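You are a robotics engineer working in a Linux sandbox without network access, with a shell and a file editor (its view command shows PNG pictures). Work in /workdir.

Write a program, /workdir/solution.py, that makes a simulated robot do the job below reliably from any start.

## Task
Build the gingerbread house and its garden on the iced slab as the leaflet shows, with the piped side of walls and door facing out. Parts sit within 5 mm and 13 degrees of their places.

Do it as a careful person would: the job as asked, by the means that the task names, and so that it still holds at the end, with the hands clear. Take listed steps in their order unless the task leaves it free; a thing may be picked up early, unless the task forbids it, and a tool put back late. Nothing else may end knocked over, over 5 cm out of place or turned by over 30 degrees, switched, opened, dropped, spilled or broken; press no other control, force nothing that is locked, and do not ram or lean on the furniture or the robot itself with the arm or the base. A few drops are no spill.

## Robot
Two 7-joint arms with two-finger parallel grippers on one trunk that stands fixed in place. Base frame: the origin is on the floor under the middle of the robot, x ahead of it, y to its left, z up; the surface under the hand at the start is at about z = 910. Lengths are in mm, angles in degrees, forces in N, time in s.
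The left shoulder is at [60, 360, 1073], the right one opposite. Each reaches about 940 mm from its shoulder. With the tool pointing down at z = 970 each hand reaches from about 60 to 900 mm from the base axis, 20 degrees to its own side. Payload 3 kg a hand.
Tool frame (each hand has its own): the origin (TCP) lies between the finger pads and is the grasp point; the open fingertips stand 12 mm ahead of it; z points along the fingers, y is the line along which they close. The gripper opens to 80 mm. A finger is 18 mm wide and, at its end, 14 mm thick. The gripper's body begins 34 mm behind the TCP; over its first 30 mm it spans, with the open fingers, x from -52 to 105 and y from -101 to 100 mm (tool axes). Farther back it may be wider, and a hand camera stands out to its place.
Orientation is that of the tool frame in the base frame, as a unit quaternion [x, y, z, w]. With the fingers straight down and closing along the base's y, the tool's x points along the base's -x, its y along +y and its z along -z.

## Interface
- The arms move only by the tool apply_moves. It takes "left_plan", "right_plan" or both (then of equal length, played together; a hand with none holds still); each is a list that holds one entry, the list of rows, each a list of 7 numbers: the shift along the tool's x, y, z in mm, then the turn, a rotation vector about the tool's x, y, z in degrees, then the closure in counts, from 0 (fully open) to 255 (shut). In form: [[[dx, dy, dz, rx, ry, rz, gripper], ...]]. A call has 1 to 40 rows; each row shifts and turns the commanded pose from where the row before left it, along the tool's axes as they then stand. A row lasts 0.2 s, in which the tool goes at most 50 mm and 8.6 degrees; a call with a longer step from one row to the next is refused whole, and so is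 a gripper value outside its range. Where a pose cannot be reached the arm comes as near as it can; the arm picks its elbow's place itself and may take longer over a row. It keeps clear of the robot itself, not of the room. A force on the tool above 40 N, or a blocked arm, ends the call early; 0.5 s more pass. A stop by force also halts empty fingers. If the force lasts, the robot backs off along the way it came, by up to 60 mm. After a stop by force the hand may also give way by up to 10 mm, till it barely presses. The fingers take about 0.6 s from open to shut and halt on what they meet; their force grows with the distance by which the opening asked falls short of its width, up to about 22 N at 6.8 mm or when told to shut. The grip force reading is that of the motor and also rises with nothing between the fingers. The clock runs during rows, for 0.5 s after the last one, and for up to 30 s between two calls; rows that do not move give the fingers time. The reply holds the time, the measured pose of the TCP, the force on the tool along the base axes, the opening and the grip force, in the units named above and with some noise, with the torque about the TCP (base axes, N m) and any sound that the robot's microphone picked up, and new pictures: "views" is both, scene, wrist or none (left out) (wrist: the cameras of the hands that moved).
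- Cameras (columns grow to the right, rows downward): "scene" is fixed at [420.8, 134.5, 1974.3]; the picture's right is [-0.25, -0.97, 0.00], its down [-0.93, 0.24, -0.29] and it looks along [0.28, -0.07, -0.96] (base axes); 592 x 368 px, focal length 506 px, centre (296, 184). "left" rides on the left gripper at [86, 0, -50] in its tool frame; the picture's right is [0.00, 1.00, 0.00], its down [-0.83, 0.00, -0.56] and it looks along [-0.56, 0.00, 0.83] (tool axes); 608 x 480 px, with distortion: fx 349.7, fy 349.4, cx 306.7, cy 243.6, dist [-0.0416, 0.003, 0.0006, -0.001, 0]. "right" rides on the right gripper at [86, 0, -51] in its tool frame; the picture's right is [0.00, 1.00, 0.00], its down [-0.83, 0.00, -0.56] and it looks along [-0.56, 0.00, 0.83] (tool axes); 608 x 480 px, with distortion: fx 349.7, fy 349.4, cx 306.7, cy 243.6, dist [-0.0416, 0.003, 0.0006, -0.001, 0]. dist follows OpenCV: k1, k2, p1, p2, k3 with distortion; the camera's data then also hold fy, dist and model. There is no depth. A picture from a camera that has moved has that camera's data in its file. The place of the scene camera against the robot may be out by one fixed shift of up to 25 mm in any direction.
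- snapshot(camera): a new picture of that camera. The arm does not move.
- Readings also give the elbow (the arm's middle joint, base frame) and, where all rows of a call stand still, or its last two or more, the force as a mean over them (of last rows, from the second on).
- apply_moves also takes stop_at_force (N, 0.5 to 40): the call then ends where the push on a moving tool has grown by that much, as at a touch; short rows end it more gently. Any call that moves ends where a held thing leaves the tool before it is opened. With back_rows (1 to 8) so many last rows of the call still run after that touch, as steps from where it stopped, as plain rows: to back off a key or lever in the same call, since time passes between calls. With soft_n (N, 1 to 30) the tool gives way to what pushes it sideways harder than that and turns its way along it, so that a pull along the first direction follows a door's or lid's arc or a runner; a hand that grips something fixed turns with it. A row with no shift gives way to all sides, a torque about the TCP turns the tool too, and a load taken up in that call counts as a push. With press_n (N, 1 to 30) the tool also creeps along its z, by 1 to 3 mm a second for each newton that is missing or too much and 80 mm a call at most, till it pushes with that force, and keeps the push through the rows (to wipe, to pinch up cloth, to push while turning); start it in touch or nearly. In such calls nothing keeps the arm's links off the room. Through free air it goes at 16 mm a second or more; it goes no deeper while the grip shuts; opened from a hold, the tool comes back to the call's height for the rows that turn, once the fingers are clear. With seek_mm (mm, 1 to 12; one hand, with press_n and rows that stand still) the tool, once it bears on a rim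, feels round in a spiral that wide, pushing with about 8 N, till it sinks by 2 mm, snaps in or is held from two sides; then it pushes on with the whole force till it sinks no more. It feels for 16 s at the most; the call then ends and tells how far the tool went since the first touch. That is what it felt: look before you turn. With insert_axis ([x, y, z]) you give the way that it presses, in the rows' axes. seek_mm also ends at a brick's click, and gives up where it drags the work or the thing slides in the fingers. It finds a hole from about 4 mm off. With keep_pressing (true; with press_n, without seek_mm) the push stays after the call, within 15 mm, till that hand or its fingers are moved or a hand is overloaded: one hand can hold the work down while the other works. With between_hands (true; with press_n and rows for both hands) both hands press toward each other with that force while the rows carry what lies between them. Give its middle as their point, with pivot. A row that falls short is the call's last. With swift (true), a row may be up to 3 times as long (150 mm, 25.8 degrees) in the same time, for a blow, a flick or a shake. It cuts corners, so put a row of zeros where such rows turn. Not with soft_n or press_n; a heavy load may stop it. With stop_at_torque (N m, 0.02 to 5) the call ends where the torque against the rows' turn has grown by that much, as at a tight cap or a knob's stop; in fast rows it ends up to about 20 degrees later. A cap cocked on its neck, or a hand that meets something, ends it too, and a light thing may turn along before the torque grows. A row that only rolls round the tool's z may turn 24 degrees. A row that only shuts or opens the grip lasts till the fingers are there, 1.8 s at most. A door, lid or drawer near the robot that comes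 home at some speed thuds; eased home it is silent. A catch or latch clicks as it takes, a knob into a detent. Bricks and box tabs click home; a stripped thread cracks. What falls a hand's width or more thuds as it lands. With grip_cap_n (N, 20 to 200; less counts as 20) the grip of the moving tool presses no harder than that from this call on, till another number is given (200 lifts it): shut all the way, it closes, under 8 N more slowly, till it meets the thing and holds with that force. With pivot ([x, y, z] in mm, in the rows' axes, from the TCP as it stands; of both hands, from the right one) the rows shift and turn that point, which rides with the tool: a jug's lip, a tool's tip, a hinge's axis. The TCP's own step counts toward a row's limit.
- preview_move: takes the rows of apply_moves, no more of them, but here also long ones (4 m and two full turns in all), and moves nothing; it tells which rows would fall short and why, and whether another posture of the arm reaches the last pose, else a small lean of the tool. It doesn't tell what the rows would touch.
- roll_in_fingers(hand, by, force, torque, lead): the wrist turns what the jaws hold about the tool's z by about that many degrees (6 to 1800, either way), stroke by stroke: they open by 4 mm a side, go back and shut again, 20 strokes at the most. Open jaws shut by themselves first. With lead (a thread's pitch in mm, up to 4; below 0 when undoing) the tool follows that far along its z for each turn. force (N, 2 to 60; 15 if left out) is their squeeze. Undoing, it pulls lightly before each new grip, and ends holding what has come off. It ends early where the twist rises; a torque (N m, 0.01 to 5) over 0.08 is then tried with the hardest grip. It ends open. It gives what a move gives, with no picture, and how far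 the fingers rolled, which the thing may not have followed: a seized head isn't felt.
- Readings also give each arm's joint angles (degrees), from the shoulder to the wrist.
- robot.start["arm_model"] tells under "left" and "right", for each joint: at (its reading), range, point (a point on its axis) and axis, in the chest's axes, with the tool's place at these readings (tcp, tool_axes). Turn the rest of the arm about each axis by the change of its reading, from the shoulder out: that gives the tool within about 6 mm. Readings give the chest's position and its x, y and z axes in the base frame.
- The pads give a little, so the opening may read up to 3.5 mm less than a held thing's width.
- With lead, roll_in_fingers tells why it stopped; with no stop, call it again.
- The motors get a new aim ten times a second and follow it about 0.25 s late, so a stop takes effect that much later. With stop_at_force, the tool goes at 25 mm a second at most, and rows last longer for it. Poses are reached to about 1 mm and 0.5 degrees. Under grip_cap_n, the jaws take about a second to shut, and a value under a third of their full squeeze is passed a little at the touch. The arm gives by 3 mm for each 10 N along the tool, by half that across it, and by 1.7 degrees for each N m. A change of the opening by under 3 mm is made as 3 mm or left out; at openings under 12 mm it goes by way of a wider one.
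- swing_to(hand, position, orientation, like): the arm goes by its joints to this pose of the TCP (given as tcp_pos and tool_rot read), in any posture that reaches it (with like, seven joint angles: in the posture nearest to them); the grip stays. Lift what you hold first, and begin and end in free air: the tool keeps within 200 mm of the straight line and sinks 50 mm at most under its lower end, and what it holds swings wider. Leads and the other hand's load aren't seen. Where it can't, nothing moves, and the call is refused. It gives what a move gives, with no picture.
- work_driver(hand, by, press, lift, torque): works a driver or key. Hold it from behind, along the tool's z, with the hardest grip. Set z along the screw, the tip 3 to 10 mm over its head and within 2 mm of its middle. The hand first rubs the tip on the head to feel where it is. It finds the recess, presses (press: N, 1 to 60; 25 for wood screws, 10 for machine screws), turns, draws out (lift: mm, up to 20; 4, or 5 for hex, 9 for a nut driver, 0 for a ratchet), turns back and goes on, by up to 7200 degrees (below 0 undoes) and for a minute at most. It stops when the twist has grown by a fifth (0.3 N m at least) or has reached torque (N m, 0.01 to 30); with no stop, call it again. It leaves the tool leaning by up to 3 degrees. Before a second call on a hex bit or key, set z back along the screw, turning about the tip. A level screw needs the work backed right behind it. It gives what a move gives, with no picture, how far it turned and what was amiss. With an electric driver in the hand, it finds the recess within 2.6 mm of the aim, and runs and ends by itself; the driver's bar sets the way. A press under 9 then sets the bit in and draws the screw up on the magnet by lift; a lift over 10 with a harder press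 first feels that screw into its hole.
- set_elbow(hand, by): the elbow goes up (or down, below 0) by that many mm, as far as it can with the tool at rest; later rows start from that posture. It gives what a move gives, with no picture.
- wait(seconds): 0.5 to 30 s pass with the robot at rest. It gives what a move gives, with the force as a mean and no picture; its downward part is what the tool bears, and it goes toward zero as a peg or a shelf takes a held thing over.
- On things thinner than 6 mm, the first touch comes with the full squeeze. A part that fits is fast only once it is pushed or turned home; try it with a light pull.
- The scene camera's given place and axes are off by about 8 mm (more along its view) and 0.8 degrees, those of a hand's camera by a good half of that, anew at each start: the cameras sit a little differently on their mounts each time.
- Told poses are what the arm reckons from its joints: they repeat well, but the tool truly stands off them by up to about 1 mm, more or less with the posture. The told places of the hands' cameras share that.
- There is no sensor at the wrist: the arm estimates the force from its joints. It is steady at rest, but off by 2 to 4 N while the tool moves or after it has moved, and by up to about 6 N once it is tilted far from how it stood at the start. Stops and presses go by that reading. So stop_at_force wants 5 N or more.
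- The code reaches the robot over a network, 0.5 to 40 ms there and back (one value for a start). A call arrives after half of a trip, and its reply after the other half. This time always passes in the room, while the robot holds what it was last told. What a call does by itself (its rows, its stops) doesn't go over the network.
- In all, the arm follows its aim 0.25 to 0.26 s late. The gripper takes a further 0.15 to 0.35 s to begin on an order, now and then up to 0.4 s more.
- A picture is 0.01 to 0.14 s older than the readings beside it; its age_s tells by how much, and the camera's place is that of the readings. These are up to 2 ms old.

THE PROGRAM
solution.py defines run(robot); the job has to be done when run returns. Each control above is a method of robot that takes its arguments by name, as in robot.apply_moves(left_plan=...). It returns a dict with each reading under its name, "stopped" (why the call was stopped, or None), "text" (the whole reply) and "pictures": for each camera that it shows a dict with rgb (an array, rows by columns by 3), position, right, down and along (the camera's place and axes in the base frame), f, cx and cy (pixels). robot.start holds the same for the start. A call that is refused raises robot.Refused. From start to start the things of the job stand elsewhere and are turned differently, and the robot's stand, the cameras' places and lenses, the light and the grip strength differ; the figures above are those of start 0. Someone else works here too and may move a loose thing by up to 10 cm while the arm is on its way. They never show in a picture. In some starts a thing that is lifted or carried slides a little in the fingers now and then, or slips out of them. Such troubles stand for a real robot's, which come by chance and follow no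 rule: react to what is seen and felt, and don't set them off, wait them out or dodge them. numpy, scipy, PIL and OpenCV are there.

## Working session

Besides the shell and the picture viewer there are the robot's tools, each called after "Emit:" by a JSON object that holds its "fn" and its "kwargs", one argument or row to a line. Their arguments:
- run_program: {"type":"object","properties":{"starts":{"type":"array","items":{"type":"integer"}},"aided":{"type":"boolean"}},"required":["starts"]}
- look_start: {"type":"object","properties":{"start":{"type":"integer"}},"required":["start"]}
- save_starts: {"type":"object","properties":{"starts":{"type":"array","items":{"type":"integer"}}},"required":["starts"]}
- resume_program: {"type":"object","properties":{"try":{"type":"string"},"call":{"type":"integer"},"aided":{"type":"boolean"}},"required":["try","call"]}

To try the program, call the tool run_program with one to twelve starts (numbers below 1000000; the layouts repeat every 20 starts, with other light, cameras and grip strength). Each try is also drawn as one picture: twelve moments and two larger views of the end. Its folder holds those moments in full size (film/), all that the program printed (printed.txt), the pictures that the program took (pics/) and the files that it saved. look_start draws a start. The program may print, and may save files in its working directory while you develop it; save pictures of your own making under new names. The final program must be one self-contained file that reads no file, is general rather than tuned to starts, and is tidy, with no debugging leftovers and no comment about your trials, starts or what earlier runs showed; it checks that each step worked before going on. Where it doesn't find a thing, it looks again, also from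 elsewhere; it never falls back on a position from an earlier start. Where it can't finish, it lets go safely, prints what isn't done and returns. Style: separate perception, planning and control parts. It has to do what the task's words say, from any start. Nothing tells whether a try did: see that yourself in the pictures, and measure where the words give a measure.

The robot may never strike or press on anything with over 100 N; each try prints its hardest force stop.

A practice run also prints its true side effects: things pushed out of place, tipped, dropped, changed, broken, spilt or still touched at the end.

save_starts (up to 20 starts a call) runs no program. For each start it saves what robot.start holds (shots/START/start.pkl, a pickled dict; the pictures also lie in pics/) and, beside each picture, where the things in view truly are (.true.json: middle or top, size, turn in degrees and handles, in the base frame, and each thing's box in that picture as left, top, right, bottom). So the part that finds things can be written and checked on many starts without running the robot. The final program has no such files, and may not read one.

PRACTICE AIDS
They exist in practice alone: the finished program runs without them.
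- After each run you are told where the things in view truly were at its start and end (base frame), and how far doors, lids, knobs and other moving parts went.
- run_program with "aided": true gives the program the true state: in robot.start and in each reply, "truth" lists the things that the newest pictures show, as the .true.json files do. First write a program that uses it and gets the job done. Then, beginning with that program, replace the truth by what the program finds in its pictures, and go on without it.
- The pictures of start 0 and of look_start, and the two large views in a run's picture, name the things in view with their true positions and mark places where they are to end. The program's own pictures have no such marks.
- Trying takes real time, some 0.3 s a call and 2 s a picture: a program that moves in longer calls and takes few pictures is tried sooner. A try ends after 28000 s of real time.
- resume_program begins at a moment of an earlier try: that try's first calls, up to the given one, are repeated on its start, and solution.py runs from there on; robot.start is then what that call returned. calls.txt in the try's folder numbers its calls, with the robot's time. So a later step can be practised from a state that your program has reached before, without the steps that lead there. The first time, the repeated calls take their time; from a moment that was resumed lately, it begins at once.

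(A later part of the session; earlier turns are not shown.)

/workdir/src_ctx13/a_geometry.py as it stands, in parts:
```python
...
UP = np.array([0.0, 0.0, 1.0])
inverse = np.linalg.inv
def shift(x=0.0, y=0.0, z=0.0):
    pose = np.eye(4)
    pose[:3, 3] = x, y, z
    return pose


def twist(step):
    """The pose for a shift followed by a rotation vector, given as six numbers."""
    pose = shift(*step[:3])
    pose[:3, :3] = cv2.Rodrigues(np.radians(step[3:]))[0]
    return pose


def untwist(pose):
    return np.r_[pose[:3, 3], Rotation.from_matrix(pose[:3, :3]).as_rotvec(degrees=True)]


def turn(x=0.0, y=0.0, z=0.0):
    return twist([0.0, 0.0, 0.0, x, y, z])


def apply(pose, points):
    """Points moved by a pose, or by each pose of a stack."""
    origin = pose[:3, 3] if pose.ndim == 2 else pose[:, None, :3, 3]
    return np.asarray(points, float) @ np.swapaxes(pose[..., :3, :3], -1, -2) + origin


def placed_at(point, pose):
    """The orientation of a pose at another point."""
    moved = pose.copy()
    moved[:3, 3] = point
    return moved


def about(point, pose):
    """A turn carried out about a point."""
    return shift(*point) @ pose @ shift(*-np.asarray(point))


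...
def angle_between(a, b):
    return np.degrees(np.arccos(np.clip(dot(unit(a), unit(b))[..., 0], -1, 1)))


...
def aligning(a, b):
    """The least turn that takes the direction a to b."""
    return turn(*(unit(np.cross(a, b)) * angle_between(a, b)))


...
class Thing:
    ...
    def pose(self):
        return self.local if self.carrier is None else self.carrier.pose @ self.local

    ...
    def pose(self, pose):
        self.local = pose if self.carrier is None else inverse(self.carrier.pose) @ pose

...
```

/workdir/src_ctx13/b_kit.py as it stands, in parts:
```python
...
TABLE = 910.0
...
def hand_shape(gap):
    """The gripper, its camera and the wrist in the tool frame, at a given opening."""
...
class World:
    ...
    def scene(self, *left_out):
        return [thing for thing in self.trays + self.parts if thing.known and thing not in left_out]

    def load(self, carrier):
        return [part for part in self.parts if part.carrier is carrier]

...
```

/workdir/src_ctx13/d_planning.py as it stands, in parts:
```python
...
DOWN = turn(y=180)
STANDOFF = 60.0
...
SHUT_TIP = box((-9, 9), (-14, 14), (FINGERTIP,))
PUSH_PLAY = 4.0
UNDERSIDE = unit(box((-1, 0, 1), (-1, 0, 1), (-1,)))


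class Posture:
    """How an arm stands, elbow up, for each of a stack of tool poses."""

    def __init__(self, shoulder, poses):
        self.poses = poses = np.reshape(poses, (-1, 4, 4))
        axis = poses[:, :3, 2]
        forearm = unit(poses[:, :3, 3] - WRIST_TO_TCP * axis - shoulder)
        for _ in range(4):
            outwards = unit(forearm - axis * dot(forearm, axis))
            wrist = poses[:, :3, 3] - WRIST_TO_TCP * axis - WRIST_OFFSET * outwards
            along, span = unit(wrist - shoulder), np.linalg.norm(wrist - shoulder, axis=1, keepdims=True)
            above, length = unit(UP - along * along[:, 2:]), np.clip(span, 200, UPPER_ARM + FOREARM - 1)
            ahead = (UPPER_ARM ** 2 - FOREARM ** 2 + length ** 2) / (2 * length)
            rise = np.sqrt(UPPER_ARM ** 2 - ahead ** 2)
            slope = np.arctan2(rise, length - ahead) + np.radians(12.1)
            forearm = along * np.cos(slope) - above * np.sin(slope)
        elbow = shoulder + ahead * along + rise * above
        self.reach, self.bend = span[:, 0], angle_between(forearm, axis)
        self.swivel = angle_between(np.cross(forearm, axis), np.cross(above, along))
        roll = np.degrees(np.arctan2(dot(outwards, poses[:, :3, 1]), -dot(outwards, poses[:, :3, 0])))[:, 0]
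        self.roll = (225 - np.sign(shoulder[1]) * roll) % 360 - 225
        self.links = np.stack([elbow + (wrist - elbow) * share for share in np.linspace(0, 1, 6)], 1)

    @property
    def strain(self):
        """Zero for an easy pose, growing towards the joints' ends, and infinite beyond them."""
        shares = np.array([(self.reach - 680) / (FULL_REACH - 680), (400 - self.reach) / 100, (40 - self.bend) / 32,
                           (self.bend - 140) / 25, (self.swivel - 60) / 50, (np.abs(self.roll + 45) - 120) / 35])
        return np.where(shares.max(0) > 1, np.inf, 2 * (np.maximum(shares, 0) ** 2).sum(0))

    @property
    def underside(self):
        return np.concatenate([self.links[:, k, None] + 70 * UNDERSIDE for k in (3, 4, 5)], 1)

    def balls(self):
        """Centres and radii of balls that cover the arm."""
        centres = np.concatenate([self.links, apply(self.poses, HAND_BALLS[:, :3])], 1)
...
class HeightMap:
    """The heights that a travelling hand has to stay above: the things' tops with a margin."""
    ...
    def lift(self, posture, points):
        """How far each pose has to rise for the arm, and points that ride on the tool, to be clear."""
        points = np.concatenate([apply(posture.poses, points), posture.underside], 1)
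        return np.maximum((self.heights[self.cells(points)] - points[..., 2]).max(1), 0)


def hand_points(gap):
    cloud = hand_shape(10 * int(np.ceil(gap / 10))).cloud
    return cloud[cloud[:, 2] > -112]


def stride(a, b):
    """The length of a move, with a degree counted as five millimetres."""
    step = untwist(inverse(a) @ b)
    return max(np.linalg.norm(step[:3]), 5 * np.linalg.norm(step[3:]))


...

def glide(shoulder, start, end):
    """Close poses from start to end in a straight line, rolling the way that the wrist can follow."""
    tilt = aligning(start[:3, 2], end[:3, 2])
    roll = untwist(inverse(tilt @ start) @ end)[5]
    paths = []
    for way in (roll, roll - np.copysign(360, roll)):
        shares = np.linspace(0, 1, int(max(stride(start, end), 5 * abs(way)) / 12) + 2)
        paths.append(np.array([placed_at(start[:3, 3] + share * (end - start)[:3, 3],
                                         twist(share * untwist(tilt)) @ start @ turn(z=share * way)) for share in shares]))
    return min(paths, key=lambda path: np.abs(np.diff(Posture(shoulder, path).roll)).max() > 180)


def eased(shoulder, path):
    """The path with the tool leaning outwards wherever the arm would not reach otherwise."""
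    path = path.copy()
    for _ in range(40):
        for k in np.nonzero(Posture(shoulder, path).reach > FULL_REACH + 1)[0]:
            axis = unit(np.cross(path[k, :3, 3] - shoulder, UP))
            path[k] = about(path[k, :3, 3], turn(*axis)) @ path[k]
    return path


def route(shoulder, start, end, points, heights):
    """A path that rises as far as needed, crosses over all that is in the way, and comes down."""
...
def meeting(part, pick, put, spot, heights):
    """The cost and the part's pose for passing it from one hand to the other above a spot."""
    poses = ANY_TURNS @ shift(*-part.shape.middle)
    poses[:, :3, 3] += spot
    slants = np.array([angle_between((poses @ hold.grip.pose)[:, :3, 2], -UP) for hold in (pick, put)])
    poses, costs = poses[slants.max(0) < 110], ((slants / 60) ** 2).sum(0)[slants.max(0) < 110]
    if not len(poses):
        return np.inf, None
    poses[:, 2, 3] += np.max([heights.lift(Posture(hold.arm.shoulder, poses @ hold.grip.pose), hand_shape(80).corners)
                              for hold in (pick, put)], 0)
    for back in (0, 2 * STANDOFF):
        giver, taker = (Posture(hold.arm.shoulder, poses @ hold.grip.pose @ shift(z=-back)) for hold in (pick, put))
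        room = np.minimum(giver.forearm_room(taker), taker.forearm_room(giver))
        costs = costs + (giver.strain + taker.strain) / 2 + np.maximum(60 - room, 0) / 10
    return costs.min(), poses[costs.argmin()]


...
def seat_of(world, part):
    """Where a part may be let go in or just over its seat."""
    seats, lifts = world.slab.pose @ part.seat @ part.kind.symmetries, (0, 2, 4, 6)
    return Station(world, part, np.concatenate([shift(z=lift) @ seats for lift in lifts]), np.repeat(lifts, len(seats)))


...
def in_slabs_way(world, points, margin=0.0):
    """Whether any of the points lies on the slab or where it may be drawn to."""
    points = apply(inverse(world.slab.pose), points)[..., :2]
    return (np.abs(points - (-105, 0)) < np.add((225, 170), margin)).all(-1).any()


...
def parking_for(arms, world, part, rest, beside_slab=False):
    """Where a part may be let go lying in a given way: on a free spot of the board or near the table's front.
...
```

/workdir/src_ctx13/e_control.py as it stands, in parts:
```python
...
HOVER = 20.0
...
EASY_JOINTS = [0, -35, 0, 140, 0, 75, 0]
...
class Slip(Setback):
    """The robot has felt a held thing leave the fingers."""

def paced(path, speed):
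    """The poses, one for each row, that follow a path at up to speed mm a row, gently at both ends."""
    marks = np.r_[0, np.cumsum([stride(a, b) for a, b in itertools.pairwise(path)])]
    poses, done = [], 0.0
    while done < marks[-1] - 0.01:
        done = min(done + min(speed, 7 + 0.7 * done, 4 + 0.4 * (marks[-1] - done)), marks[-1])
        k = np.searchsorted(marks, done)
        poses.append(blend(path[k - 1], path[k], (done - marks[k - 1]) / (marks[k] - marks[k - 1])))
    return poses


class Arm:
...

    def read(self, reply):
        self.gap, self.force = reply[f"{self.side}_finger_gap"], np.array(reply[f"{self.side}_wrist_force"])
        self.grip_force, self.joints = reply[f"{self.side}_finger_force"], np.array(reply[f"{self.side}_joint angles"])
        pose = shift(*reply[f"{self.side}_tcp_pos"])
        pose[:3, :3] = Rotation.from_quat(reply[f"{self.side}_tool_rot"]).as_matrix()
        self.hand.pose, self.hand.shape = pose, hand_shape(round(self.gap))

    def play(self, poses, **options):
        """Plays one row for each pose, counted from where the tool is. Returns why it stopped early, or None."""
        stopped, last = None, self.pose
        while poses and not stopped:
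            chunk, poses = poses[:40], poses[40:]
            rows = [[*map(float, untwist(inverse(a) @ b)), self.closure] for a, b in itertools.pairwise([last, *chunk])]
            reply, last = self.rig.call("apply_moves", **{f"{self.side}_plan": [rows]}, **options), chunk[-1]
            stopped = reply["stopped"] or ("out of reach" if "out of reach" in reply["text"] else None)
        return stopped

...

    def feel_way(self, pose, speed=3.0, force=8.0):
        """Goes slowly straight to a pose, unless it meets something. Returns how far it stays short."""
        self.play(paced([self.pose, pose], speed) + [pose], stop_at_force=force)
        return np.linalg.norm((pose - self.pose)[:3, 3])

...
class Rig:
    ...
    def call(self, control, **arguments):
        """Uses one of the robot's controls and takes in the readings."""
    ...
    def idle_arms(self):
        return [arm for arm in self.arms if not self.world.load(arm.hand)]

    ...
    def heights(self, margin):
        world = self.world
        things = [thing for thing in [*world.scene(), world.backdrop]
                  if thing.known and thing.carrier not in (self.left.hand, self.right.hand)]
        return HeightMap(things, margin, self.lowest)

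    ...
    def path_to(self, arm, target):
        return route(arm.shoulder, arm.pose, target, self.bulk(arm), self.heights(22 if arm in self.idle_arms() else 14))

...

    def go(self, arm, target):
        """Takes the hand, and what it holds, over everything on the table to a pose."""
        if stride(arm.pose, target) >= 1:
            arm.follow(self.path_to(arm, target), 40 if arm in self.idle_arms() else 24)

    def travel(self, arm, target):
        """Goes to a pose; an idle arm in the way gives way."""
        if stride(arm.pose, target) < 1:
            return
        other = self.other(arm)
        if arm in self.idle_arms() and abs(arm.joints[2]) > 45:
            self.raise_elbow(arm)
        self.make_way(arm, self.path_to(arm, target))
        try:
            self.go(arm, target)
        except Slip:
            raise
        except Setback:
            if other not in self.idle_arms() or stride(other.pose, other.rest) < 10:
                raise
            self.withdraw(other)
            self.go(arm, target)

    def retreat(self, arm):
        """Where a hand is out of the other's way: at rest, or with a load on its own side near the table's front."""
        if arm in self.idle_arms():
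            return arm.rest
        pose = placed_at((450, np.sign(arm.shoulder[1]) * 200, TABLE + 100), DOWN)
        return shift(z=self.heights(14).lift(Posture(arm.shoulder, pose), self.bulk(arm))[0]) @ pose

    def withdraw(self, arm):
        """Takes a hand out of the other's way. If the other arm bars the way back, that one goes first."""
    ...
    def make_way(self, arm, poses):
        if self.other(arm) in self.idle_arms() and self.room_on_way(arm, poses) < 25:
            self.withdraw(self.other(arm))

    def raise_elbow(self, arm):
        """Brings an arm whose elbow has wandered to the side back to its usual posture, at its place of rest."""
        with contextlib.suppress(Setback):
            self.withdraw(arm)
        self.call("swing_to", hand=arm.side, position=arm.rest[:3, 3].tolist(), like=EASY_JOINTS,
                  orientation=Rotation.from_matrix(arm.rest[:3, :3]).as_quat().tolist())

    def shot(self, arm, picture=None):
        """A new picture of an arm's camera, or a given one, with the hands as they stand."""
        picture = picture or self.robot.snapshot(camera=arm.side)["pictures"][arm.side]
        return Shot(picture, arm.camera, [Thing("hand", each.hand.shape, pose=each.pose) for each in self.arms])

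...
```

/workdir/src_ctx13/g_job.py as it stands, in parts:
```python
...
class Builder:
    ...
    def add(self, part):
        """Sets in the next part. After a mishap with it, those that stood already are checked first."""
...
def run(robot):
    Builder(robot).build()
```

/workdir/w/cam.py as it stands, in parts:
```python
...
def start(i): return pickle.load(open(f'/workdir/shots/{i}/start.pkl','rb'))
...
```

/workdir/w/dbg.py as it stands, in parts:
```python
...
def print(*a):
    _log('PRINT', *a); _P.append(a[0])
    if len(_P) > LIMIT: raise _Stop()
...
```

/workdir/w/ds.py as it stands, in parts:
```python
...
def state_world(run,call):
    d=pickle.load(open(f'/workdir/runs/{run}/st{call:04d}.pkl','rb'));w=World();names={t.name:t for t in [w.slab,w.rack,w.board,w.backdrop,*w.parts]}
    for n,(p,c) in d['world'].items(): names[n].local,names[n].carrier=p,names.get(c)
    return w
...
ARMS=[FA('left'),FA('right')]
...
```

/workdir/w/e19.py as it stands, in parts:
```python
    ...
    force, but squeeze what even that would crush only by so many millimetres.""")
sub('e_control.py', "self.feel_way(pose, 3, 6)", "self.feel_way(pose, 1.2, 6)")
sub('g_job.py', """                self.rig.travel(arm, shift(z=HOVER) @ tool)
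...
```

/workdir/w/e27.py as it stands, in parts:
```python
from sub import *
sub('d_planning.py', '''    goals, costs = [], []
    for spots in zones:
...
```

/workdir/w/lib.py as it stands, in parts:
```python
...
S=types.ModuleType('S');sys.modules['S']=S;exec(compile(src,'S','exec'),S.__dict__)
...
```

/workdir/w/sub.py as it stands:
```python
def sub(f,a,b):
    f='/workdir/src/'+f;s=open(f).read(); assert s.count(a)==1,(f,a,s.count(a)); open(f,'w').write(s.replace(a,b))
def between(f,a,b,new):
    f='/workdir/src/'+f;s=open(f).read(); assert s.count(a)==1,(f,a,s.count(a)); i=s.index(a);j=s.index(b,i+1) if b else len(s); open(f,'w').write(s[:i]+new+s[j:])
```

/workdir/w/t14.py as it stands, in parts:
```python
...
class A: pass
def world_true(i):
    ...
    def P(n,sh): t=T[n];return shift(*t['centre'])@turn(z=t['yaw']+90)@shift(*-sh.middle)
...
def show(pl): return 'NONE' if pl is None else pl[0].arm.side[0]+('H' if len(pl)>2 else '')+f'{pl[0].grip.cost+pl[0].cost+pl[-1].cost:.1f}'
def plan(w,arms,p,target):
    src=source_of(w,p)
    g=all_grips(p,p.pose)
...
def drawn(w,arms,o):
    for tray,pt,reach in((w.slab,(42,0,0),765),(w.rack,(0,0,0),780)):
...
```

```bash
cd /workdir/w; cat > e28.py <<'E'
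from sub import *
sub('d_planning.py','''        self.swivel = angle_between(np.cross(forearm, axis), np.cross(above, along))
''','''        self.swivel = angle_between(np.cross(forearm, axis), np.cross(above, along))
        self.slack = self.bend * np.minimum((135 - self.swivel) / 45, 1)
''')
sub('d_planning.py','''    """How an arm stands, elbow up, for each of a stack of tool poses."""
''','''    """How an arm stands, elbow up, for each of a stack of tool poses.

    Its slack tells how far the wrist is from flipping over, which it does where the tool tilts up past the forearm's line.
    """
''')
sub('d_planning.py','(40 - self.bend) / 32,','(40 - self.slack) / SLACK,')
sub('d_planning.py','PUSH_PLAY = 4.0\n','PUSH_PLAY = 4.0\nSLACK = 26\n')
between('d_planning.py','def glide(','def eased(','''def righted(pose, share):
    """A tool's pose with a share of its tilt taken out."""
    return about(pose[:3, 3], twist(share * untwist(aligning(pose[:3, 2], -UP)))) @ pose


def glide(shoulder, start, end):
    """Close poses from start to end in a straight line.

    The tool rolls the way that the wrist can follow, and rights itself meanwhile as far as it takes to keep it from flipping.
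    """
    tilt = aligning(start[:3, 2], end[:3, 2])
    roll = untwist(inverse(tilt @ start) @ end)[5]
    wanted, options = min(Posture(shoulder, [start, end]).slack.min() - 1, 28), []
    for righting, way in itertools.product((0, 0.3, 0.6, 1), (roll, roll - np.copysign(360, roll))):
        path = np.array([righted(placed_at(start[:3, 3] + share * (end - start)[:3, 3], twist(share * untwist(tilt)) @ start)
                                 @ turn(z=share * way), righting * np.sin(np.pi * share))
                         for share in np.linspace(0, 1, int(max(stride(start, end), 5 * abs(way)) / 12) + 2)])
        posture = Posture(shoulder, path)
        options.append((max(wanted - posture.slack.min(), 0) + 100 * (np.abs(np.diff(posture.roll)).max() > 180), path))
        if not options[-1][0]:
            break
    return min(options, key=lambda option: option[0])[1]


''')
sub('d_planning.py','''    poses[:, 2, 3] += np.max([heights.lift(Posture(hold.arm.shoulder, poses @ hold.grip.pose), hand_shape(80).corners)
                              for hold in (pick, put)], 0)
    for back in (0, 2 * STANDOFF):
        giver, taker = (Posture(hold.arm.shoulder, poses @ hold.grip.pose @ shift(z=-back)) for hold in (pick, put))
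''','''    def postures(back):
        return [Posture(hold.arm.shoulder, poses @ hold.grip.pose @ shift(z=-back)) for hold in (pick, put)]

    poses[:, 2, 3] += np.max([heights.lift(posture, hand_shape(80).corners) for posture in postures(0) + postures(2 * STANDOFF)], 0)
    for giver, taker in (postures(0), postures(2 * STANDOFF)):
''')
sub('d_planning.py','''        return np.inf, None
    def postures''','''        return np.inf, None

    def postures''')
E
python e28.py
cat > t40.py <<'E'
"slack of plans: natural gumdrop cases from runs, and layouts"
from t14 import *
from ds import state_world,ARMS
import os
S.SLACK=float(os.environ.get('SL',26))
def desc(w,p,pl,up=HOVER):
    if not pl: return 'NONE'
    if len(pl)>2: return 'H'
    a,b=pl;sh=a.arm.shoulder
    pts=np.vstack([hand_points(a.grip.width),apply(inverse(a.grip.pose),p.shape.cloud)])
    path=route(sh,shift(z=HOVER)@a.tool,shift(z=up)@b.tool,pts,HeightMap(w.scene(p)+[w.backdrop],14,TABLE+50));P=Posture(sh,path)
    e=Posture(sh,[a.tool,b.tool])
    return f'{show(pl)}'+(f'[{e.slack[0]:.0f},{P.slack.min():.0f},{e.slack[1]:.0f}]' if min(P.slack.min(),e.slack.min())<27 else '')+('ROLL' if np.abs(P.roll+45).max()>158 else '')
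if sys.argv[1]=='gum':
    seen=set()
    for f in sorted(glob.glob('/workdir/runs/0[23]*/st*.pkl')):
        d=pickle.load(open(f,'rb'));run=f.split('/')[-2]
        if not(d['what'].startswith('ready') and 'gum' in d['what']) or (int(run.split('start')[1])%20,d['what']) in seen: continue
        seen.add((int(run.split('start')[1])%20,d['what']))
        w=state_world(run,d['call']);p=[q for q in w.parts if q.name in d['what']][0]
        if not p.known or (p.pose[2,2]>.9 and not in_slabs_way(w,apply(p.pose,p.shape.corners))): continue
        print(run,p.name,p.middle,p.pose[:3,2],desc(w,p,plan(w,ARMS,p,parking_for(ARMS,w,p,p.kind.rests[0],True))),flush=True)
else:
  for i in map(int,sys.argv[1:]):
    w,arms=world_true(i);o=[];wf=w.parts[8]
    if in_slabs_way(w,apply(wf.pose,wf.shape.corners)):
        tr=plan(w,arms,wf,parking_for(arms,w,wf,wf.kind.rests[0],True));o.append('park '+desc(w,wf,tr))
        if tr: wf.pose=tr[-1].part
    drawn(w,arms,[])
    for p in w.parts:
        tr=plan(w,arms,p,seat_of(w,p));o.append(desc(w,p,tr,HOVER+p.stages[0][2]));p.carrier=w.slab;p.local=p.seat
    print(i,*o,flush=True)
E
export OMP_NUM_THREADS=1 OPENBLAS_NUM_THREADS=1; (SL=32 python t40.py gum > o1.txt 2>&1 &  SL=22 python t40.py gum > o2.txt 2>&1; wait); paste -d'|' o1.txt <(awk '{print $NF}' o2.txt)
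```

```text
023_start122 red gumdrop [ 581.46 -444.9   919.98] [-0.99  0.1  -0.04] r6.8[13,11,52]|r10.6[23,26,45]
023_start122 yellow gumdrop [ 639.04 -211.49  920.5 ] [ 0.    1.   -0.02] r7.6[66,19,18]|r8.7[66,19,18]
023_start131 red gumdrop [ 514.71 -251.77  920.77] [-0.99  0.15  0.04] r8.1[11,11,12]|l8.3
023_start131 yellow gumdrop [654.88 -14.09 920.03] [0.12 0.98 0.13] l6.9|l6.9
023_start139 red gumdrop [ 497.73 -189.31  922.33] [-0.02  0.    1.  ] r1.5|r1.5
023_start139 green gumdrop [ 518.36 -461.94  919.91] [-0.99  0.13  0.01] r6.7[13,10,53]|r12.2[24,27,53]
024_start126 yellow gumdrop [572.42 -89.94 922.15] [ 0. -0.  1.] r1.4|r1.4
027_start134 yellow gumdrop [518.06  87.04 922.05] [0.01 0.01 1.  ] r2.3|r2.3
027_start136 green gumdrop [ 557.39 -304.84  919.72] [-1.   -0.08 -0.03] r7.5[12,11,55]ROLL|l9.0
027_start136 yellow gumdrop [581.04  60.12 922.44] [-0.01 -0.01  1.  ] l1.8|l1.8
028_start140 green gumdrop [ 667.07 -135.81  934.92] [-0.04 -0.02  1.  ] r1.4|r1.4
028_start140 yellow gumdrop [ 595.3  -412.43  919.7 ] [-0.18 -0.98 -0.  ] r5.4|r5.4
028_start144 red gumdrop [502.86  24.8  922.66] [-0.02  0.01  1.  ] r1.6|r1.6
035_start132 red gumdrop [ 588.   -121.44  922.09] [-0.    0.01  1.  ] r1.4|r1.4
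035_start137 red gumdrop [541.34 -48.43 923.45] [-0.02 -0.01  1.  ] r1.4|r1.4
035_start137 yellow gumdrop [853.09 -16.01 921.97] [-0. -0.  1.] r3.1|r3.1
035_start138 green gumdrop [650.4  -79.65 933.5 ] [-0.01  0.01  1.  ] r1.8|r1.8
035_start138 yellow gumdrop [529.04  95.32 922.21] [0. 0. 1.] r2.4|r2.4
035_start145 red gumdrop [ 525.9  -128.44  921.09] [-0.99  0.12  0.03] r5.6[20,17,37]|r6.5[20,17,37]
036_start153 red gumdrop [587.2   56.67 921.91] [0.02 0.01 1.  ] l1.5|l1.5
```

```bash
cd /workdir/w; export OMP_NUM_THREADS=1 OPENBLAS_NUM_THREADS=1; time (SL=32 python t40.py $(seq 0 19) > o1.txt 2>&1 &  SL=22 python t40.py $(seq 0 19) > o2.txt 2>&1; wait); paste -d'\n' o1.txt o2.txt
```

```text
0 l1.6 l0.0 l0.0 l0.0 r0.0 l4.2 r1.8 r5.1[15,16,69] r9.2 l0.2 l1.2 r5.6 r4.4 r2.6 l0.5 l1.0 r0.9 r0.2
0 l1.6 l0.0 l0.0 l0.0 r0.0 l4.6 r1.8 r6.6[21,23,82] r9.2 l0.2 l1.2 r5.6 r4.4 r2.6 l0.5 l1.0 r0.9 r0.2
1 park r3.9 l1.6 l0.5 l0.0 l0.9 r0.0 l4.8[26,29,38] r1.6 r1.6 r9.5 l0.0 l1.2 r5.6 r4.5 r2.6 l1.4 l1.0 r0.2 r0.0
1 park r3.9 l1.6 l0.5 l0.0 l0.9 r0.0 l5.3[26,29,38] r1.6 r1.6 r9.6 l0.0 l1.2 r5.6 r4.6 r2.6 l1.4 l1.0 r0.2 r0.0
2 park r3.4 l3.1 l0.4 l0.0 l0.9 r0.0 l4.5 r1.7 r1.6 l8.7 l1.7 l1.2 r5.6 r4.5 r2.6 l1.3 l1.0 r0.2 r0.0
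2 park r3.4 l3.1 l0.4 l0.0 l0.9 r0.0 l4.6 r1.7 r1.6 l8.8 l1.7 l1.2 r5.6 r4.6 r2.6 l1.3 l1.0 r0.2 r0.0
3 l1.8 l0.1 l0.0 l0.6 r0.0 l4.3 r1.7 r3.6 r12.4 l0.0 l1.2 r5.6 r4.5 r2.6 l0.9 l1.0 r0.5 r0.0
3 l1.8 l0.1 l0.0 l0.6 r0.0 l4.6 r1.7 r3.6 r12.9 l0.0 l1.2 r5.6 r4.5 r2.6 l0.9 l1.0 r0.5 r0.0
4 l1.1 l0.0 l0.0 l0.1 r0.0 l4.4[26,28,35] r1.6 r4.8[20,22,80] r8.5 l0.0 l1.2 r5.6 r4.4 r2.6 l0.6 l1.0 r0.8 r0.1
4 l1.1 l0.0 l0.0 l0.1 r0.0 l4.9[26,28,35] r1.6 r5.7[20,22,80] r8.5 l0.0 l1.2 r5.6 r4.4 r2.6 l0.6 l1.0 r0.8 r0.1
5 l1.4 l0.0 l0.0 l0.0 r0.0 l4.4 r1.8 r5.4[13,14,72] r9.0 l2.8 l1.2 r5.7 r4.4 r2.6 l0.5 l1.0 r1.0 r0.3
5 l1.4 l0.0 l0.0 l0.0 r0.0 l4.8 r1.8 l9.8[25,23,21] r9.0 l2.8 l1.2 r5.7 r4.4 r2.6 l0.5 l1.0 r1.0 r0.3
6 park r6.4 l2.0 l0.0 l0.0 l0.0 r0.0 l4.4 r1.8 r5.5[13,14,74] l9.2 l0.9 l1.2 r5.7 r4.4 r2.6 l0.4 l1.0 r1.0 r0.3
6 park r6.4 l2.0 l0.0 l0.0 l0.0 r0.0 l4.8 r1.8 r13.3[20,22,81] l9.2 l0.9 l1.2 r5.7 r4.4 r2.6 l0.4 l1.0 r1.0 r0.3
7 l1.0 l0.0 l0.0 l0.1 r0.0 l4.4[26,29,35] r1.7 r5.3[12,12,71] r8.9 l0.6 l1.2 r5.6 r4.4 r2.6 l0.5 l1.0 r0.9 r0.2
7 l1.0 l0.0 l0.0 l0.1 r0.0 l4.9[26,29,35] r1.7 r6.6[20,22,84] r8.9 l0.6 l1.2 r5.6 r4.4 r2.6 l0.5 l1.0 r0.9 r0.2
8 park r3.3 l1.1 l0.0 l0.0 l0.0 r0.0 l4.3 r1.8 r5.5[13,13,72] l9.1 l0.3 l1.2 r5.7 r4.4 r2.6 l0.4 l1.0 r1.0 r0.3
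8 park r3.4 l1.1 l0.0 l0.0 l0.0 r0.0 l4.7 r1.8 l10.0[25,23,21] l9.1 l0.3 l1.2 r5.7 r4.4 r2.6 l0.4 l1.0 r1.0 r0.3
9 l0.9 l0.0 l0.0 l0.1 r0.0 l4.4[26,29,34] r1.6 r5.4[13,11,75] r8.8 l0.0 l1.2 r5.6 r4.4 r2.6 l0.5 l1.0 r0.9 r0.2
9 l0.9 l0.0 l0.0 l0.1 r0.0 l4.9[26,29,34] r1.6 l6.6 r8.8 l0.0 l1.2 r5.6 r4.4 r2.6 l0.5 l1.0 r0.9 r0.2
10 l1.9 l0.0 l0.0 l0.2 r0.0 l4.3 r1.7 r4.4[25,27,83] r8.3 l1.1 l1.2 r5.6 r4.4 r2.6 l0.6 l1.0 r0.8 r0.1
10 l1.9 l0.0 l0.0 l0.2 r0.0 l4.6 r1.7 r4.9[25,27,83] r8.3 l1.1 l1.2 r5.6 r4.4 r2.6 l0.6 l1.0 r0.8 r0.1
11 park r5.0 l0.5 l0.0 l0.0 l0.0 r0.7 l5.4[24,27,30] r2.8 l3.2 l11.0 l0.5 l1.2 r6.5 r5.0 r2.9 l0.2 l1.0 l1.0 r1.1
11 park r5.1 l0.5 l0.0 l0.0 l0.0 r0.7 l6.1[24,27,30] r2.8 l3.2 l11.0 l0.5 l1.2 r6.5 r5.0 r2.9 l0.2 l1.0 l1.0 r1.1
12 l1.8 l0.0 l0.0 l0.4 r0.0 l4.4 r1.7 r3.5[23,25,80] r7.5 l0.7 l1.2 r5.6 r4.4 r2.6 l0.8 l1.0 r0.6 r0.0
12 l1.8 l0.0 l0.0 l0.4 r0.0 l4.8 r1.7 r4.1[23,25,80] r7.5 l0.7 l1.2 r5.6 r4.5 r2.6 l0.8 l1.0 r0.6 r0.0
13 l1.5 l0.0 l0.0 l0.0 r0.4 l4.4 r2.8 l7.7 r10.4 l0.5 l1.2 r6.2 r4.7 r2.6 l0.2 l1.0 r1.5 r0.8
13 l1.5 l0.0 l0.0 l0.0 r0.4 l4.8 r2.8 l8.1 r10.4 l0.5 l1.2 r6.2 r4.7 r2.6 l0.2 l1.0 r1.5 r0.8
14 l1.1 l0.0 l0.0 l0.1 r0.0 l4.4[26,28,34] r1.7 r5.6[12,11,75] r8.7 l0.0 l1.2 r5.6 r4.4 r2.6 l0.4 l1.0 r1.0 r0.3
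14 l1.1 l0.0 l0.0 l0.1 r0.0 l5.0[26,28,34] r1.7 r9.7 r8.7 l0.0 l1.2 r5.6 r4.4 r2.6 l0.4 l1.0 r1.0 r0.3
15 park r3.2 l2.0 l0.1 l0.0 l0.5 r0.0 l4.3 r1.7 r3.3[23,25,78] r8.6 l1.1 l1.2 r5.6 r4.5 r2.6 l0.9 l1.0 r0.5 r0.0
15 park r3.2 l2.0 l0.1 l0.0 l0.5 r0.0 l4.6 r1.7 r3.4 r8.6 l1.1 l1.2 r5.6 r4.5 r2.6 l0.9 l1.0 r0.5 r0.0
16 l2.3 l0.0 l0.0 l0.0 r0.2 l4.3 r2.0 l8.1[29,27,26] r10.2 l1.2 l1.2 r5.9 r4.4 r2.6 l0.2 l1.0 r1.3 r0.6
16 l2.3 l0.0 l0.0 l0.0 r0.2 l4.7 r2.0 l8.8[29,27,26] r10.2 l1.2 l1.2 r5.9 r4.4 r2.6 l0.2 l1.0 r1.3 r0.6
17 l0.9 l0.0 l0.0 l0.1 r0.0 l5.1[25,28,35] r1.6 r4.9[23,25,82] r8.5 l0.0 l1.2 r5.6 r4.4 r2.6 l0.6 l1.0 r0.8 r0.1
17 l0.9 l0.0 l0.0 l0.1 r0.0 l5.6[25,28,35] r1.6 r5.5[23,25,82] r8.5 l0.0 l1.2 r5.6 r4.4 r2.6 l0.6 l1.0 r0.8 r0.1
18 l0.6 l0.0 l0.0 l0.0 r0.2 l5.0[24,27,33] r2.1 l4.1 l9.7 l0.0 l1.2 r6.1 r4.5 r2.6 l0.2 l1.0 l1.3 r0.7
18 l0.6 l0.0 l0.0 l0.0 r0.2 l5.6[24,27,33] r2.1 l4.1 l9.7 l0.0 l1.2 r6.1 r4.5 r2.6 l0.2 l1.0 l1.3 r0.7
19 l2.3 l0.5 l0.1 l1.0 r0.0 l4.7 r1.7 r1.6 r7.5 l1.2 l1.2 r5.6 r4.5 r2.6 l1.5 l1.0 r0.2 r0.0
19 l2.3 l0.5 l0.1 l1.0 r0.0 l4.9 r1.7 r1.6 r7.5 l1.2 l1.2 r5.6 r4.6 r2.6 l1.5 l1.0 r0.2 r0.0
real	5m0.930s
user	9m52.006s
sys	0m1.148s
```

```bash
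cd /workdir/w; cat > e29.py <<'E'
from sub import *
sub('d_planning.py','np.minimum((135 - self.swivel) / 45, 1)','np.minimum((135 - self.swivel) / 45, 1.4)')
sub('d_planning.py','(40 - self.slack) / SLACK,','(48 - self.slack) / 29,')
sub('d_planning.py','SLACK = 26\n','')
sub('d_planning.py','.slack.min() - 1, 28), []','.slack.min() - 1, 35), []')
sub('e_control.py','''def paced(''','''class Tangle(Setback):
    """A joint has come to its end."""


def paced(''')
between('e_control.py','''            stopped = reply["stopped"] or''','    def feel_way','''            stopped = reply["stopped"] or next((line for line in reply["text"].splitlines() if "out of reach" in line), None)
        return stopped

    def follow(self, path, speed):
        """Follows a path through free air to its end. If it cannot, it goes back a little along the way it came."""
        poses = paced([self.pose, *path], speed) + [path[-1]]
        stopped = self.play(poses)
        if not stopped and stride(self.pose, path[-1]) > 5:
            stopped = self.play(paced([self.pose, path[-1]], speed) + [path[-1]])
        if stopped and "left the tool" in stopped:
            raise Slip(f"the {self.side} hand has lost its hold")
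        if stopped or stride(self.pose, path[-1]) > 8:
            passed = poses[:np.argmin([stride(self.pose, pose) for pose in poses])]
            self.play(paced([self.pose, *passed[:-5:-1]], speed / 2))
            trouble = Tangle if stopped and "at its end" in stopped else Setback
            raise trouble(f"the {self.side} arm did not arrive ({stopped or 'it fell short'})")

''')
between('e_control.py','    def go(self','    def retreat','''    def go(self, arm, target):
        """Takes the hand, and what it holds, over everything on the table to a pose."""
        speed = 40 if arm in self.idle_arms() else 24
        try:
            arm.follow(self.path_to(arm, target), speed)
        except Tangle:
            self.unwind(arm)
            arm.follow(self.path_to(arm, target), speed)

    def travel(self, arm, target):
        """Goes to a pose; an idle arm in the way gives way."""
        if stride(arm.pose, target) < 1:
            return
        other = self.other(arm)
        if arm in self.idle_arms() and arm.contorted:
            self.unwind(arm)
        self.make_way(arm, self.path_to(arm, target))
        try:
            self.go(arm, target)
        except Slip:
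            raise
        except Setback:
            if other not in self.idle_arms() or stride(other.pose, other.rest) < 10:
                raise
            self.withdraw(other)
            self.go(arm, target)

''')
between('e_control.py','    def raise_elbow','    def shot','''    def unwind(self, arm):
        """Swings an arm back to its usual posture, high over its own side of the table."""
        pose = shift(430, np.sign(arm.shoulder[1]) * 330, TABLE + 300) @ DOWN
        with contextlib.suppress(Setback):
            arm.follow(self.path_to(arm, placed_at(arm.pose[:3, 3] * (1, 1, 0) + pose[2, 3] * UP, righted(arm.pose, 0.5))), 24)
        self.call("swing_to", hand=arm.side, position=pose[:3, 3].tolist(), like=EASY_JOINTS,
                  orientation=Rotation.from_matrix(pose[:3, :3]).as_quat().tolist())

''')
sub('e_control.py','''    def read(self, reply):''','''    @property
    def contorted(self):
        """Whether the elbow has wandered to the side or the wrist has flipped over."""
        return abs(self.joints[2]) > 45 or abs(self.joints[4]) > 125 or self.joints[5] < 0

    def read(self, reply):''')
E
python e29.py; sed -i 's/^S.SLACK.*//; s/<27 else/<34 else/' t40.py; export OMP_NUM_THREADS=1 OPENBLAS_NUM_THREADS=1; (python t40.py gum 5 6 > o1.txt 2>&1; python t40.py 0 5 6 > o3.txt &  python t40.py 7 8 9 11 14 > o2.txt 2>&1; wait); grep -v "1\.  \]" o1.txt; cat o3.txt o2.txt
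```

```text
023_start122 red gumdrop [ 581.46 -444.9   919.98] [-0.99  0.1  -0.04] r10.0[32,36,45]
023_start122 yellow gumdrop [ 639.04 -211.49  920.5 ] [ 0.    1.   -0.02] r8.1[92,26,24]
023_start131 red gumdrop [ 514.71 -251.77  920.77] [-0.99  0.15  0.04] l8.0
023_start131 yellow gumdrop [654.88 -14.09 920.03] [0.12 0.98 0.13] l6.9
023_start139 green gumdrop [ 518.36 -461.94  919.91] [-0.99  0.13  0.01] r11.7[33,38,74]
024_start126 yellow gumdrop [572.42 -89.94 922.15] [ 0. -0.  1.] r1.4
027_start136 green gumdrop [ 557.39 -304.84  919.72] [-1.   -0.08 -0.03] l9.0
028_start140 yellow gumdrop [ 595.3  -412.43  919.7 ] [-0.18 -0.98 -0.  ] r5.4
035_start137 yellow gumdrop [853.09 -16.01 921.97] [-0. -0.  1.] r3.0
035_start138 yellow gumdrop [529.04  95.32 922.21] [0. 0. 1.] r2.4
035_start145 red gumdrop [ 525.9  -128.44  921.09] [-0.99  0.12  0.03] r6.3[22,24,52]
0 l1.6 l0.0 l0.0 l0.0 r0.0 l4.1 r1.8 r5.6[21,22,97] r9.2 l0.2 l1.2 r5.6 r4.4 r2.6 l0.5 l1.0 r0.9 r0.2
5 l1.4 l0.0 l0.0 l0.0 r0.0 l4.2 r1.8 l9.5[35,23,21] r9.0 l2.8 l1.2 r5.7 r4.4 r2.6 l0.5 l1.0 r1.0 r0.3
6 park r6.4 l2.0 l0.0 l0.0 l0.0 r0.0 l4.2 r1.8 r12.6[28,30,113] l9.2 l0.9 l1.2 r5.7 r4.4 r2.6 l0.4 l1.0 r1.0 r0.3
7 l1.0 l0.0 l0.0 l0.1 r0.0 l4.3 r1.7 r5.9[29,31,118] r8.9 l0.6 l1.2 r5.6 r4.4 r2.6 l0.5 l1.0 r0.9 r0.2
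8 park r3.3 l1.1 l0.0 l0.0 l0.0 r0.0 l4.2 r1.8 l9.7[35,23,21] l9.1 l0.3 l1.2 r5.7 r4.4 r2.6 l0.4 l1.0 r1.0 r0.3
9 l0.9 l0.0 l0.0 l0.1 r0.0 l4.3 r1.6 l6.6 r8.8 l0.0 l1.2 r5.6 r4.4 r2.6 l0.5 l1.0 r0.9 r0.2
11 park r5.0 l0.5 l0.0 l0.0 l0.0 r0.7 l5.3 r2.8 l3.2 l11.0 l0.5 l1.2 r6.5 r5.0 r2.9 l0.2 l1.0 l1.0 r1.1
14 l1.1 l0.0 l0.0 l0.1 r0.0 l4.3 r1.7 r9.7 r8.7 l0.0 l1.2 r5.6 r4.4 r2.6 l0.4 l1.0 r1.0 r0.3
```

```bash
cd /workdir; f(){ awk -v a=$2 -v b=$3 '$1>=a && $1<=b' runs/$1/moves.txt | sed -E 's/\[[^]]*\]//; s/  */ /g' | awk '$3>1' | cut -c1-150; echo; }; f 023_start139 84 112; f 027_start136 52 80; f 027_start136 565 600; f 036_start153 505 530; f 036_start152 680 700; f 035_start145 50 66
```

```text
85 right 10 [ 390.2 -499.2 1171.2] [ 1. -1.3 -0.4] 80.1 0.0 [ 28 -48 -37 137 -27 86 4] 
87 right 12 [ 550.9 -471.1 1024.1] [ 0.3 -0.4 -0.5] 80.1 0.0 [ -4 13 -10 106 3 90 0] 
89 right 13 [ 485.9 -457.7 979.8] [ 0.2 0.7 -0.2] 80.1 0.1 [ -3 -18 -11 165 0 4 -6] 
93 right 4 [ 497.3 -459.3 958.4] [-1. -0.9 0.1] 39.9 0.0 [ 6 -11 -19 164 3 -4 -10] 
94 right 9 [ 514.2 -461.4 927.7] [-0.6 -1.1 -1.2] 39.9 0.1 [ 50 -4 -65 161 -4 -10 -4] 
98 right 6 [ 514.8 -461.9 948.1] [-0.5 -0.6 -0.6] 20.3 5.5 [ 21 -7 -35 161 0 -6 -7] 
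100 right 27 [ 436. -294.2 948.5] [ 0.4 1. -0.7] 20.3 5.0 [ -3 11 24 126 -21 92 -14] 
101 right 7 [ 434.8 -295.1 928.5] [ 0.4 0.8 -0.5] 20.3 5.7 [ -3 13 24 127 -23 90 -12] 
106 right 8 [ 466.8 -261.8 966.7] [ 0. 0.2 -0.9] 39.5 0.0 [ -1 16 24 117 -22 98 -12] 
107 right 18 [ 386.8 -276.5 1068.4] [-0.6 1.3 -0.9] 39.5 0.1 [ -5 -41 18 155 12 64 34] 
110 right 15 [ 395.3 -335.8 1068.5] [ 1.9 0.4 -0.3] 79.4 0.0 [ 8 -39 -4 155 -2 63 -39] 
112 right 11 [ 462.7 -291.3 1027. ] [-0.3 -0.5 0.1] 79.4 0.0 [ 6 -3 5 126 -2 86 -4] 

52 right 15 [ 541.3 -320.4 1025.6] [ 0.2 2.3 -0.9] 79.9 0.1 [ 13 -8 -8 136 -1 52 -40] 
54 right 13 [ 592. -304.9 1022.8] [ 1. 0. -0.7] 79.9 0.1 [13 19 -9 98 4 92 3] 
56 right 14 [ 522.7 -307.9 979.7] [ 2.5 1.3 -0.6] 79.9 0.0 [ 6 -12 -2 161 -10 0 9] 
60 right 5 [ 535.4 -307.1 957.4] [ 0. 2. -1.] 39.1 0.1 [ 8 -6 -4 159 -9 -5 8] 
61 right 8 [ 553.7 -305.9 927.7] [-0.5 2.3 -0.5] 39.1 0.1 [ 11 2 -8 156 -10 -10 10] 
65 right 6 [ 553.3 -305.1 947.4] [ 0.9 2.8 -0.2] 20.4 6.1 [ 12 -1 -8 156 -12 -7 11] 
67 right 29 [ 433.7 -326.7 948.9] [ 2.2 0.7 -2. ] 20.4 6.4 [ 36 3 -48 138 37 81 27] 
68 right 7 [ 434. -326.6 928.2] [ 1.8 1.1 -2.1] 20.4 6.2 [ 35 7 -47 138 40 80 24] 
73 right 8 [ 456.4 -365.5 966.9] [ 0.8 1.5 -3.2] 39.4 0.2 [ 32 7 -49 131 36 88 25] 
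74 right 16 [ 390.3 -499.8 1169.4] [ 1.2 0.5 -1.2] 39.4 0.1 [ 24 -46 -34 137 -24 84 1] 
76 right 12 [ 386.9 -295.8 1068.5] [0.7 0.4 0.1] 39.4 0.0 [ -2 -41 13 156 9 64 34] 
79 right 15 [ 394.9 -354.8 1068.4] [ 0.7 0.4 -0.5] 79.9 0.2 [ 10 -40 -9 156 -6 63 -39] 

565 right 17 [ 783.1 -185.3 1050.4] [-0.2 -0.1 -1.5] 79.9 0.1 [ 13 38 1 66 0 75 -47] 
567 right 19 [ 389.8 -501. 1168.4] [-0.2 0.5 -0.3] 79.9 0.1 [ -6 -38 -14 139 -8 79 -15] 
568 left 17 [ 753. -147.1 1003.4] [ 0.5 -1.7 -2.7] 79.9 0.0 [ 52 49 -22 72 16 24 3] 
572 left 5 [ 768.2 -154.2 984.2] [ 0.1 -1.8 -1.4] 36.2 0.0 [ 50 55 -21 65 16 25 4] 
573 left 8 [ 787.2 -163.2 956.7] [-0.4 -1. -2. ] 36.2 0.0 [ 47 63 -20 53 16 28 5] 
577 left 6 [ 787.9 -164.1 977.2] [ 1.7 -0.3 -2.5] 16.6 17.6 [ 47 62 -20 52 16 31 6] 
580 left 28 [ 450.9 200.7 1017.7] [ 0.7 -0.4 -2.7] 16.6 16.7 [ 57 -22 -34 146 -15 53 34] 
581 right 21 [ 707.7 15.3 1117.2] [-0.4 1.6 -2.4] 79.9 0.0 [ 24 24 2 86 28 52 -63] 
583 left 18 [ 728.2 129.1 1044.6] [ 0.1 -0.6 -1.5] 16.6 17.0 [ 131 -51 -103 118 25 -3 -46] 
584 right 2 [ 706. 15.9 1115.2] [ 0.5 1.9 -1.2] 79.9 0.0 [ 24 24 2 86 28 52 -63] 
587 left 5 [ 729.4 131.9 1025.9] [-0.4 -0.5 -2.3] 16.6 16.9 [ 132 -54 -104 118 24 -4 -48] 
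588 left 2 [ 729.3 131.9 1026. ] [-0.4 -0.5 -2.3] 16.6 17.4 [ 132 -54 -104 118 24 -4 -48] 
591 left 2 [ 729.2 131.9 1025.1] [ 1. -0.3 -1.7] 16.6 18.1 [ 132 -54 -103 119 24 -5 -48] 
592 left 6 [ 728.9 132.1 1011.7] [ 0.2 -0.4 -0.6] 16.6 16.9 [ 132 -57 -104 119 23 -6 -48] 
600 left 8 [ 696.7 175.9 1036.8] [ 0.9 -1.5 -2.1] 36.5 0.1 [120 -53 -97 127 23 -4 -48] 

507 right 22 [ 796.6 -106.9 1112. ] [-0.6 -0.5 1.7] 79.4 0.1 [21 37 -1 62 -9 68 38] 
509 right 15 [ 815.8 -151.5 1112.1] [-0.8 -0.4 0.2] 79.4 0.0 [ 4 42 17 55 -1 74 -44] 
511 right 20 [ 390.8 -501.4 1168.8] [-0.3 0.7 0.4] 79.4 0.1 [-24 -36 1 138 1 78 -24] 
512 left 15 [ 796. -96.8 1003.3] [-0.9 -0.7 0.3] 80.0 0.0 [ 49 52 -24 69 26 26 -8] 
516 left 4 [ 809.1 -103.2 984.5] [-1.4 -1.3 0.4] 36.2 0.1 [ 47 57 -24 62 26 28 -6] 
517 left 9 [ 829. -114. 956.7] [-1.5 -1. 1. ] 36.2 0.1 [ 43 67 -23 47 25 32 -4] 
521 left 6 [ 828.6 -114.6 976.4] [-1.3 -1.9 -0.8] 16.3 19.1 [ 43 65 -24 47 24 33 -3] 
524 left 28 [ 450.6 201.4 1018. ] [ 0.1 -1.2 -1.3] 16.3 19.3 [ 60 -22 -37 146 -17 53 35] 
525 right 22 [ 671.2 65.3 1205.8] [-2.1 0.9 1.6] 79.4 0.0 [10 22 31 80 -9 56 -6] 
527 left 12 [ 614. 170.6 1033.7] [-1.3 -1.1 -0.1] 16.3 19.5 [108 -14 -89 135 26 18 -19] 

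682 right 5 [ 656.2 -483. 954.8] [ 1.6 -2.5 0.9] 25.3 0.1 [-12 13 3 126 95 16 64] 
683 right 9 [ 681.4 -478. 929.2] [ 0.3 -1.7 0.3] 25.3 0.0 [-11 19 3 121 98 14 61] 
688 right 6 [ 680.2 -477.3 949.4] [ 1.4 -2. -1.8] 11.6 3.3 [-11 17 3 122 94 14 66] 
693 left 18 [ 698. 182. 1205.8] [0.1 0.4 1.3] 80.0 0.1 [ 52 25 -56 78 41 88 -93] 
695 right 27 [ 674.5 -150.9 1042.9] [ 1.1 -1.2 1.1] 11.6 2.9 [ 65 38 -47 87 164 -33 32] out of reach
696 left 17 [ 391.3 501.3 1169.7] [-0.3 -1.1 -0.4] 80.0 0.2 [ 27 -48 -36 137 -26 85 3] 
697 right 11 [ 674.1 -146.3 1045.3] [ 1.6 -0.9 0.4] 11.6 3.5 [ 66 38 -47 86 164 -33 33] out of reach
700 left 18 [ 696.6 180.6 1207.3] [-1.2 0.6 1.5] 80.0 0.1 [ 53 26 -58 78 43 90 -94] 

50 right 11 [ 504.6 -122.7 1027.7] [0.9 1. 0.2] 80.0 0.1 [ 30 -5 -2 131 -1 53 44] 
52 right 15 [ 514.4 -147.8 1027.2] [0.6 2.7 0.2] 80.0 0.2 [ 31 -5 -6 132 0 53 -35] 
54 right 11 [ 554.6 -111.2 1024.4] [0.9 1.6 0.6] 80.0 0.0 [32 22 -6 93 0 94 -4] 
56 right 25 [ 484.7 -122.7 975.2] [1. 2.5 0.8] 80.0 0.1 [ 26 -8 2 149 -74 22 -77] 
60 right 5 [ 499.3 -127. 954.4] [ 1.8 2.8 -0.7] 38.4 0.1 [ 25 -3 2 146 -88 20 -64] 
61 right 8 [ 521.4 -128.5 927.1] [1.4 1.5 0.5] 38.4 0.1 [ 24 4 1 142 -95 19 -58] 
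65 right 6 [ 521.8 -127.4 947.9] [ 1.6 1.9 -0.9] 19.1 18.9 [ 24 1 1 142 -89 19 -64] 
```

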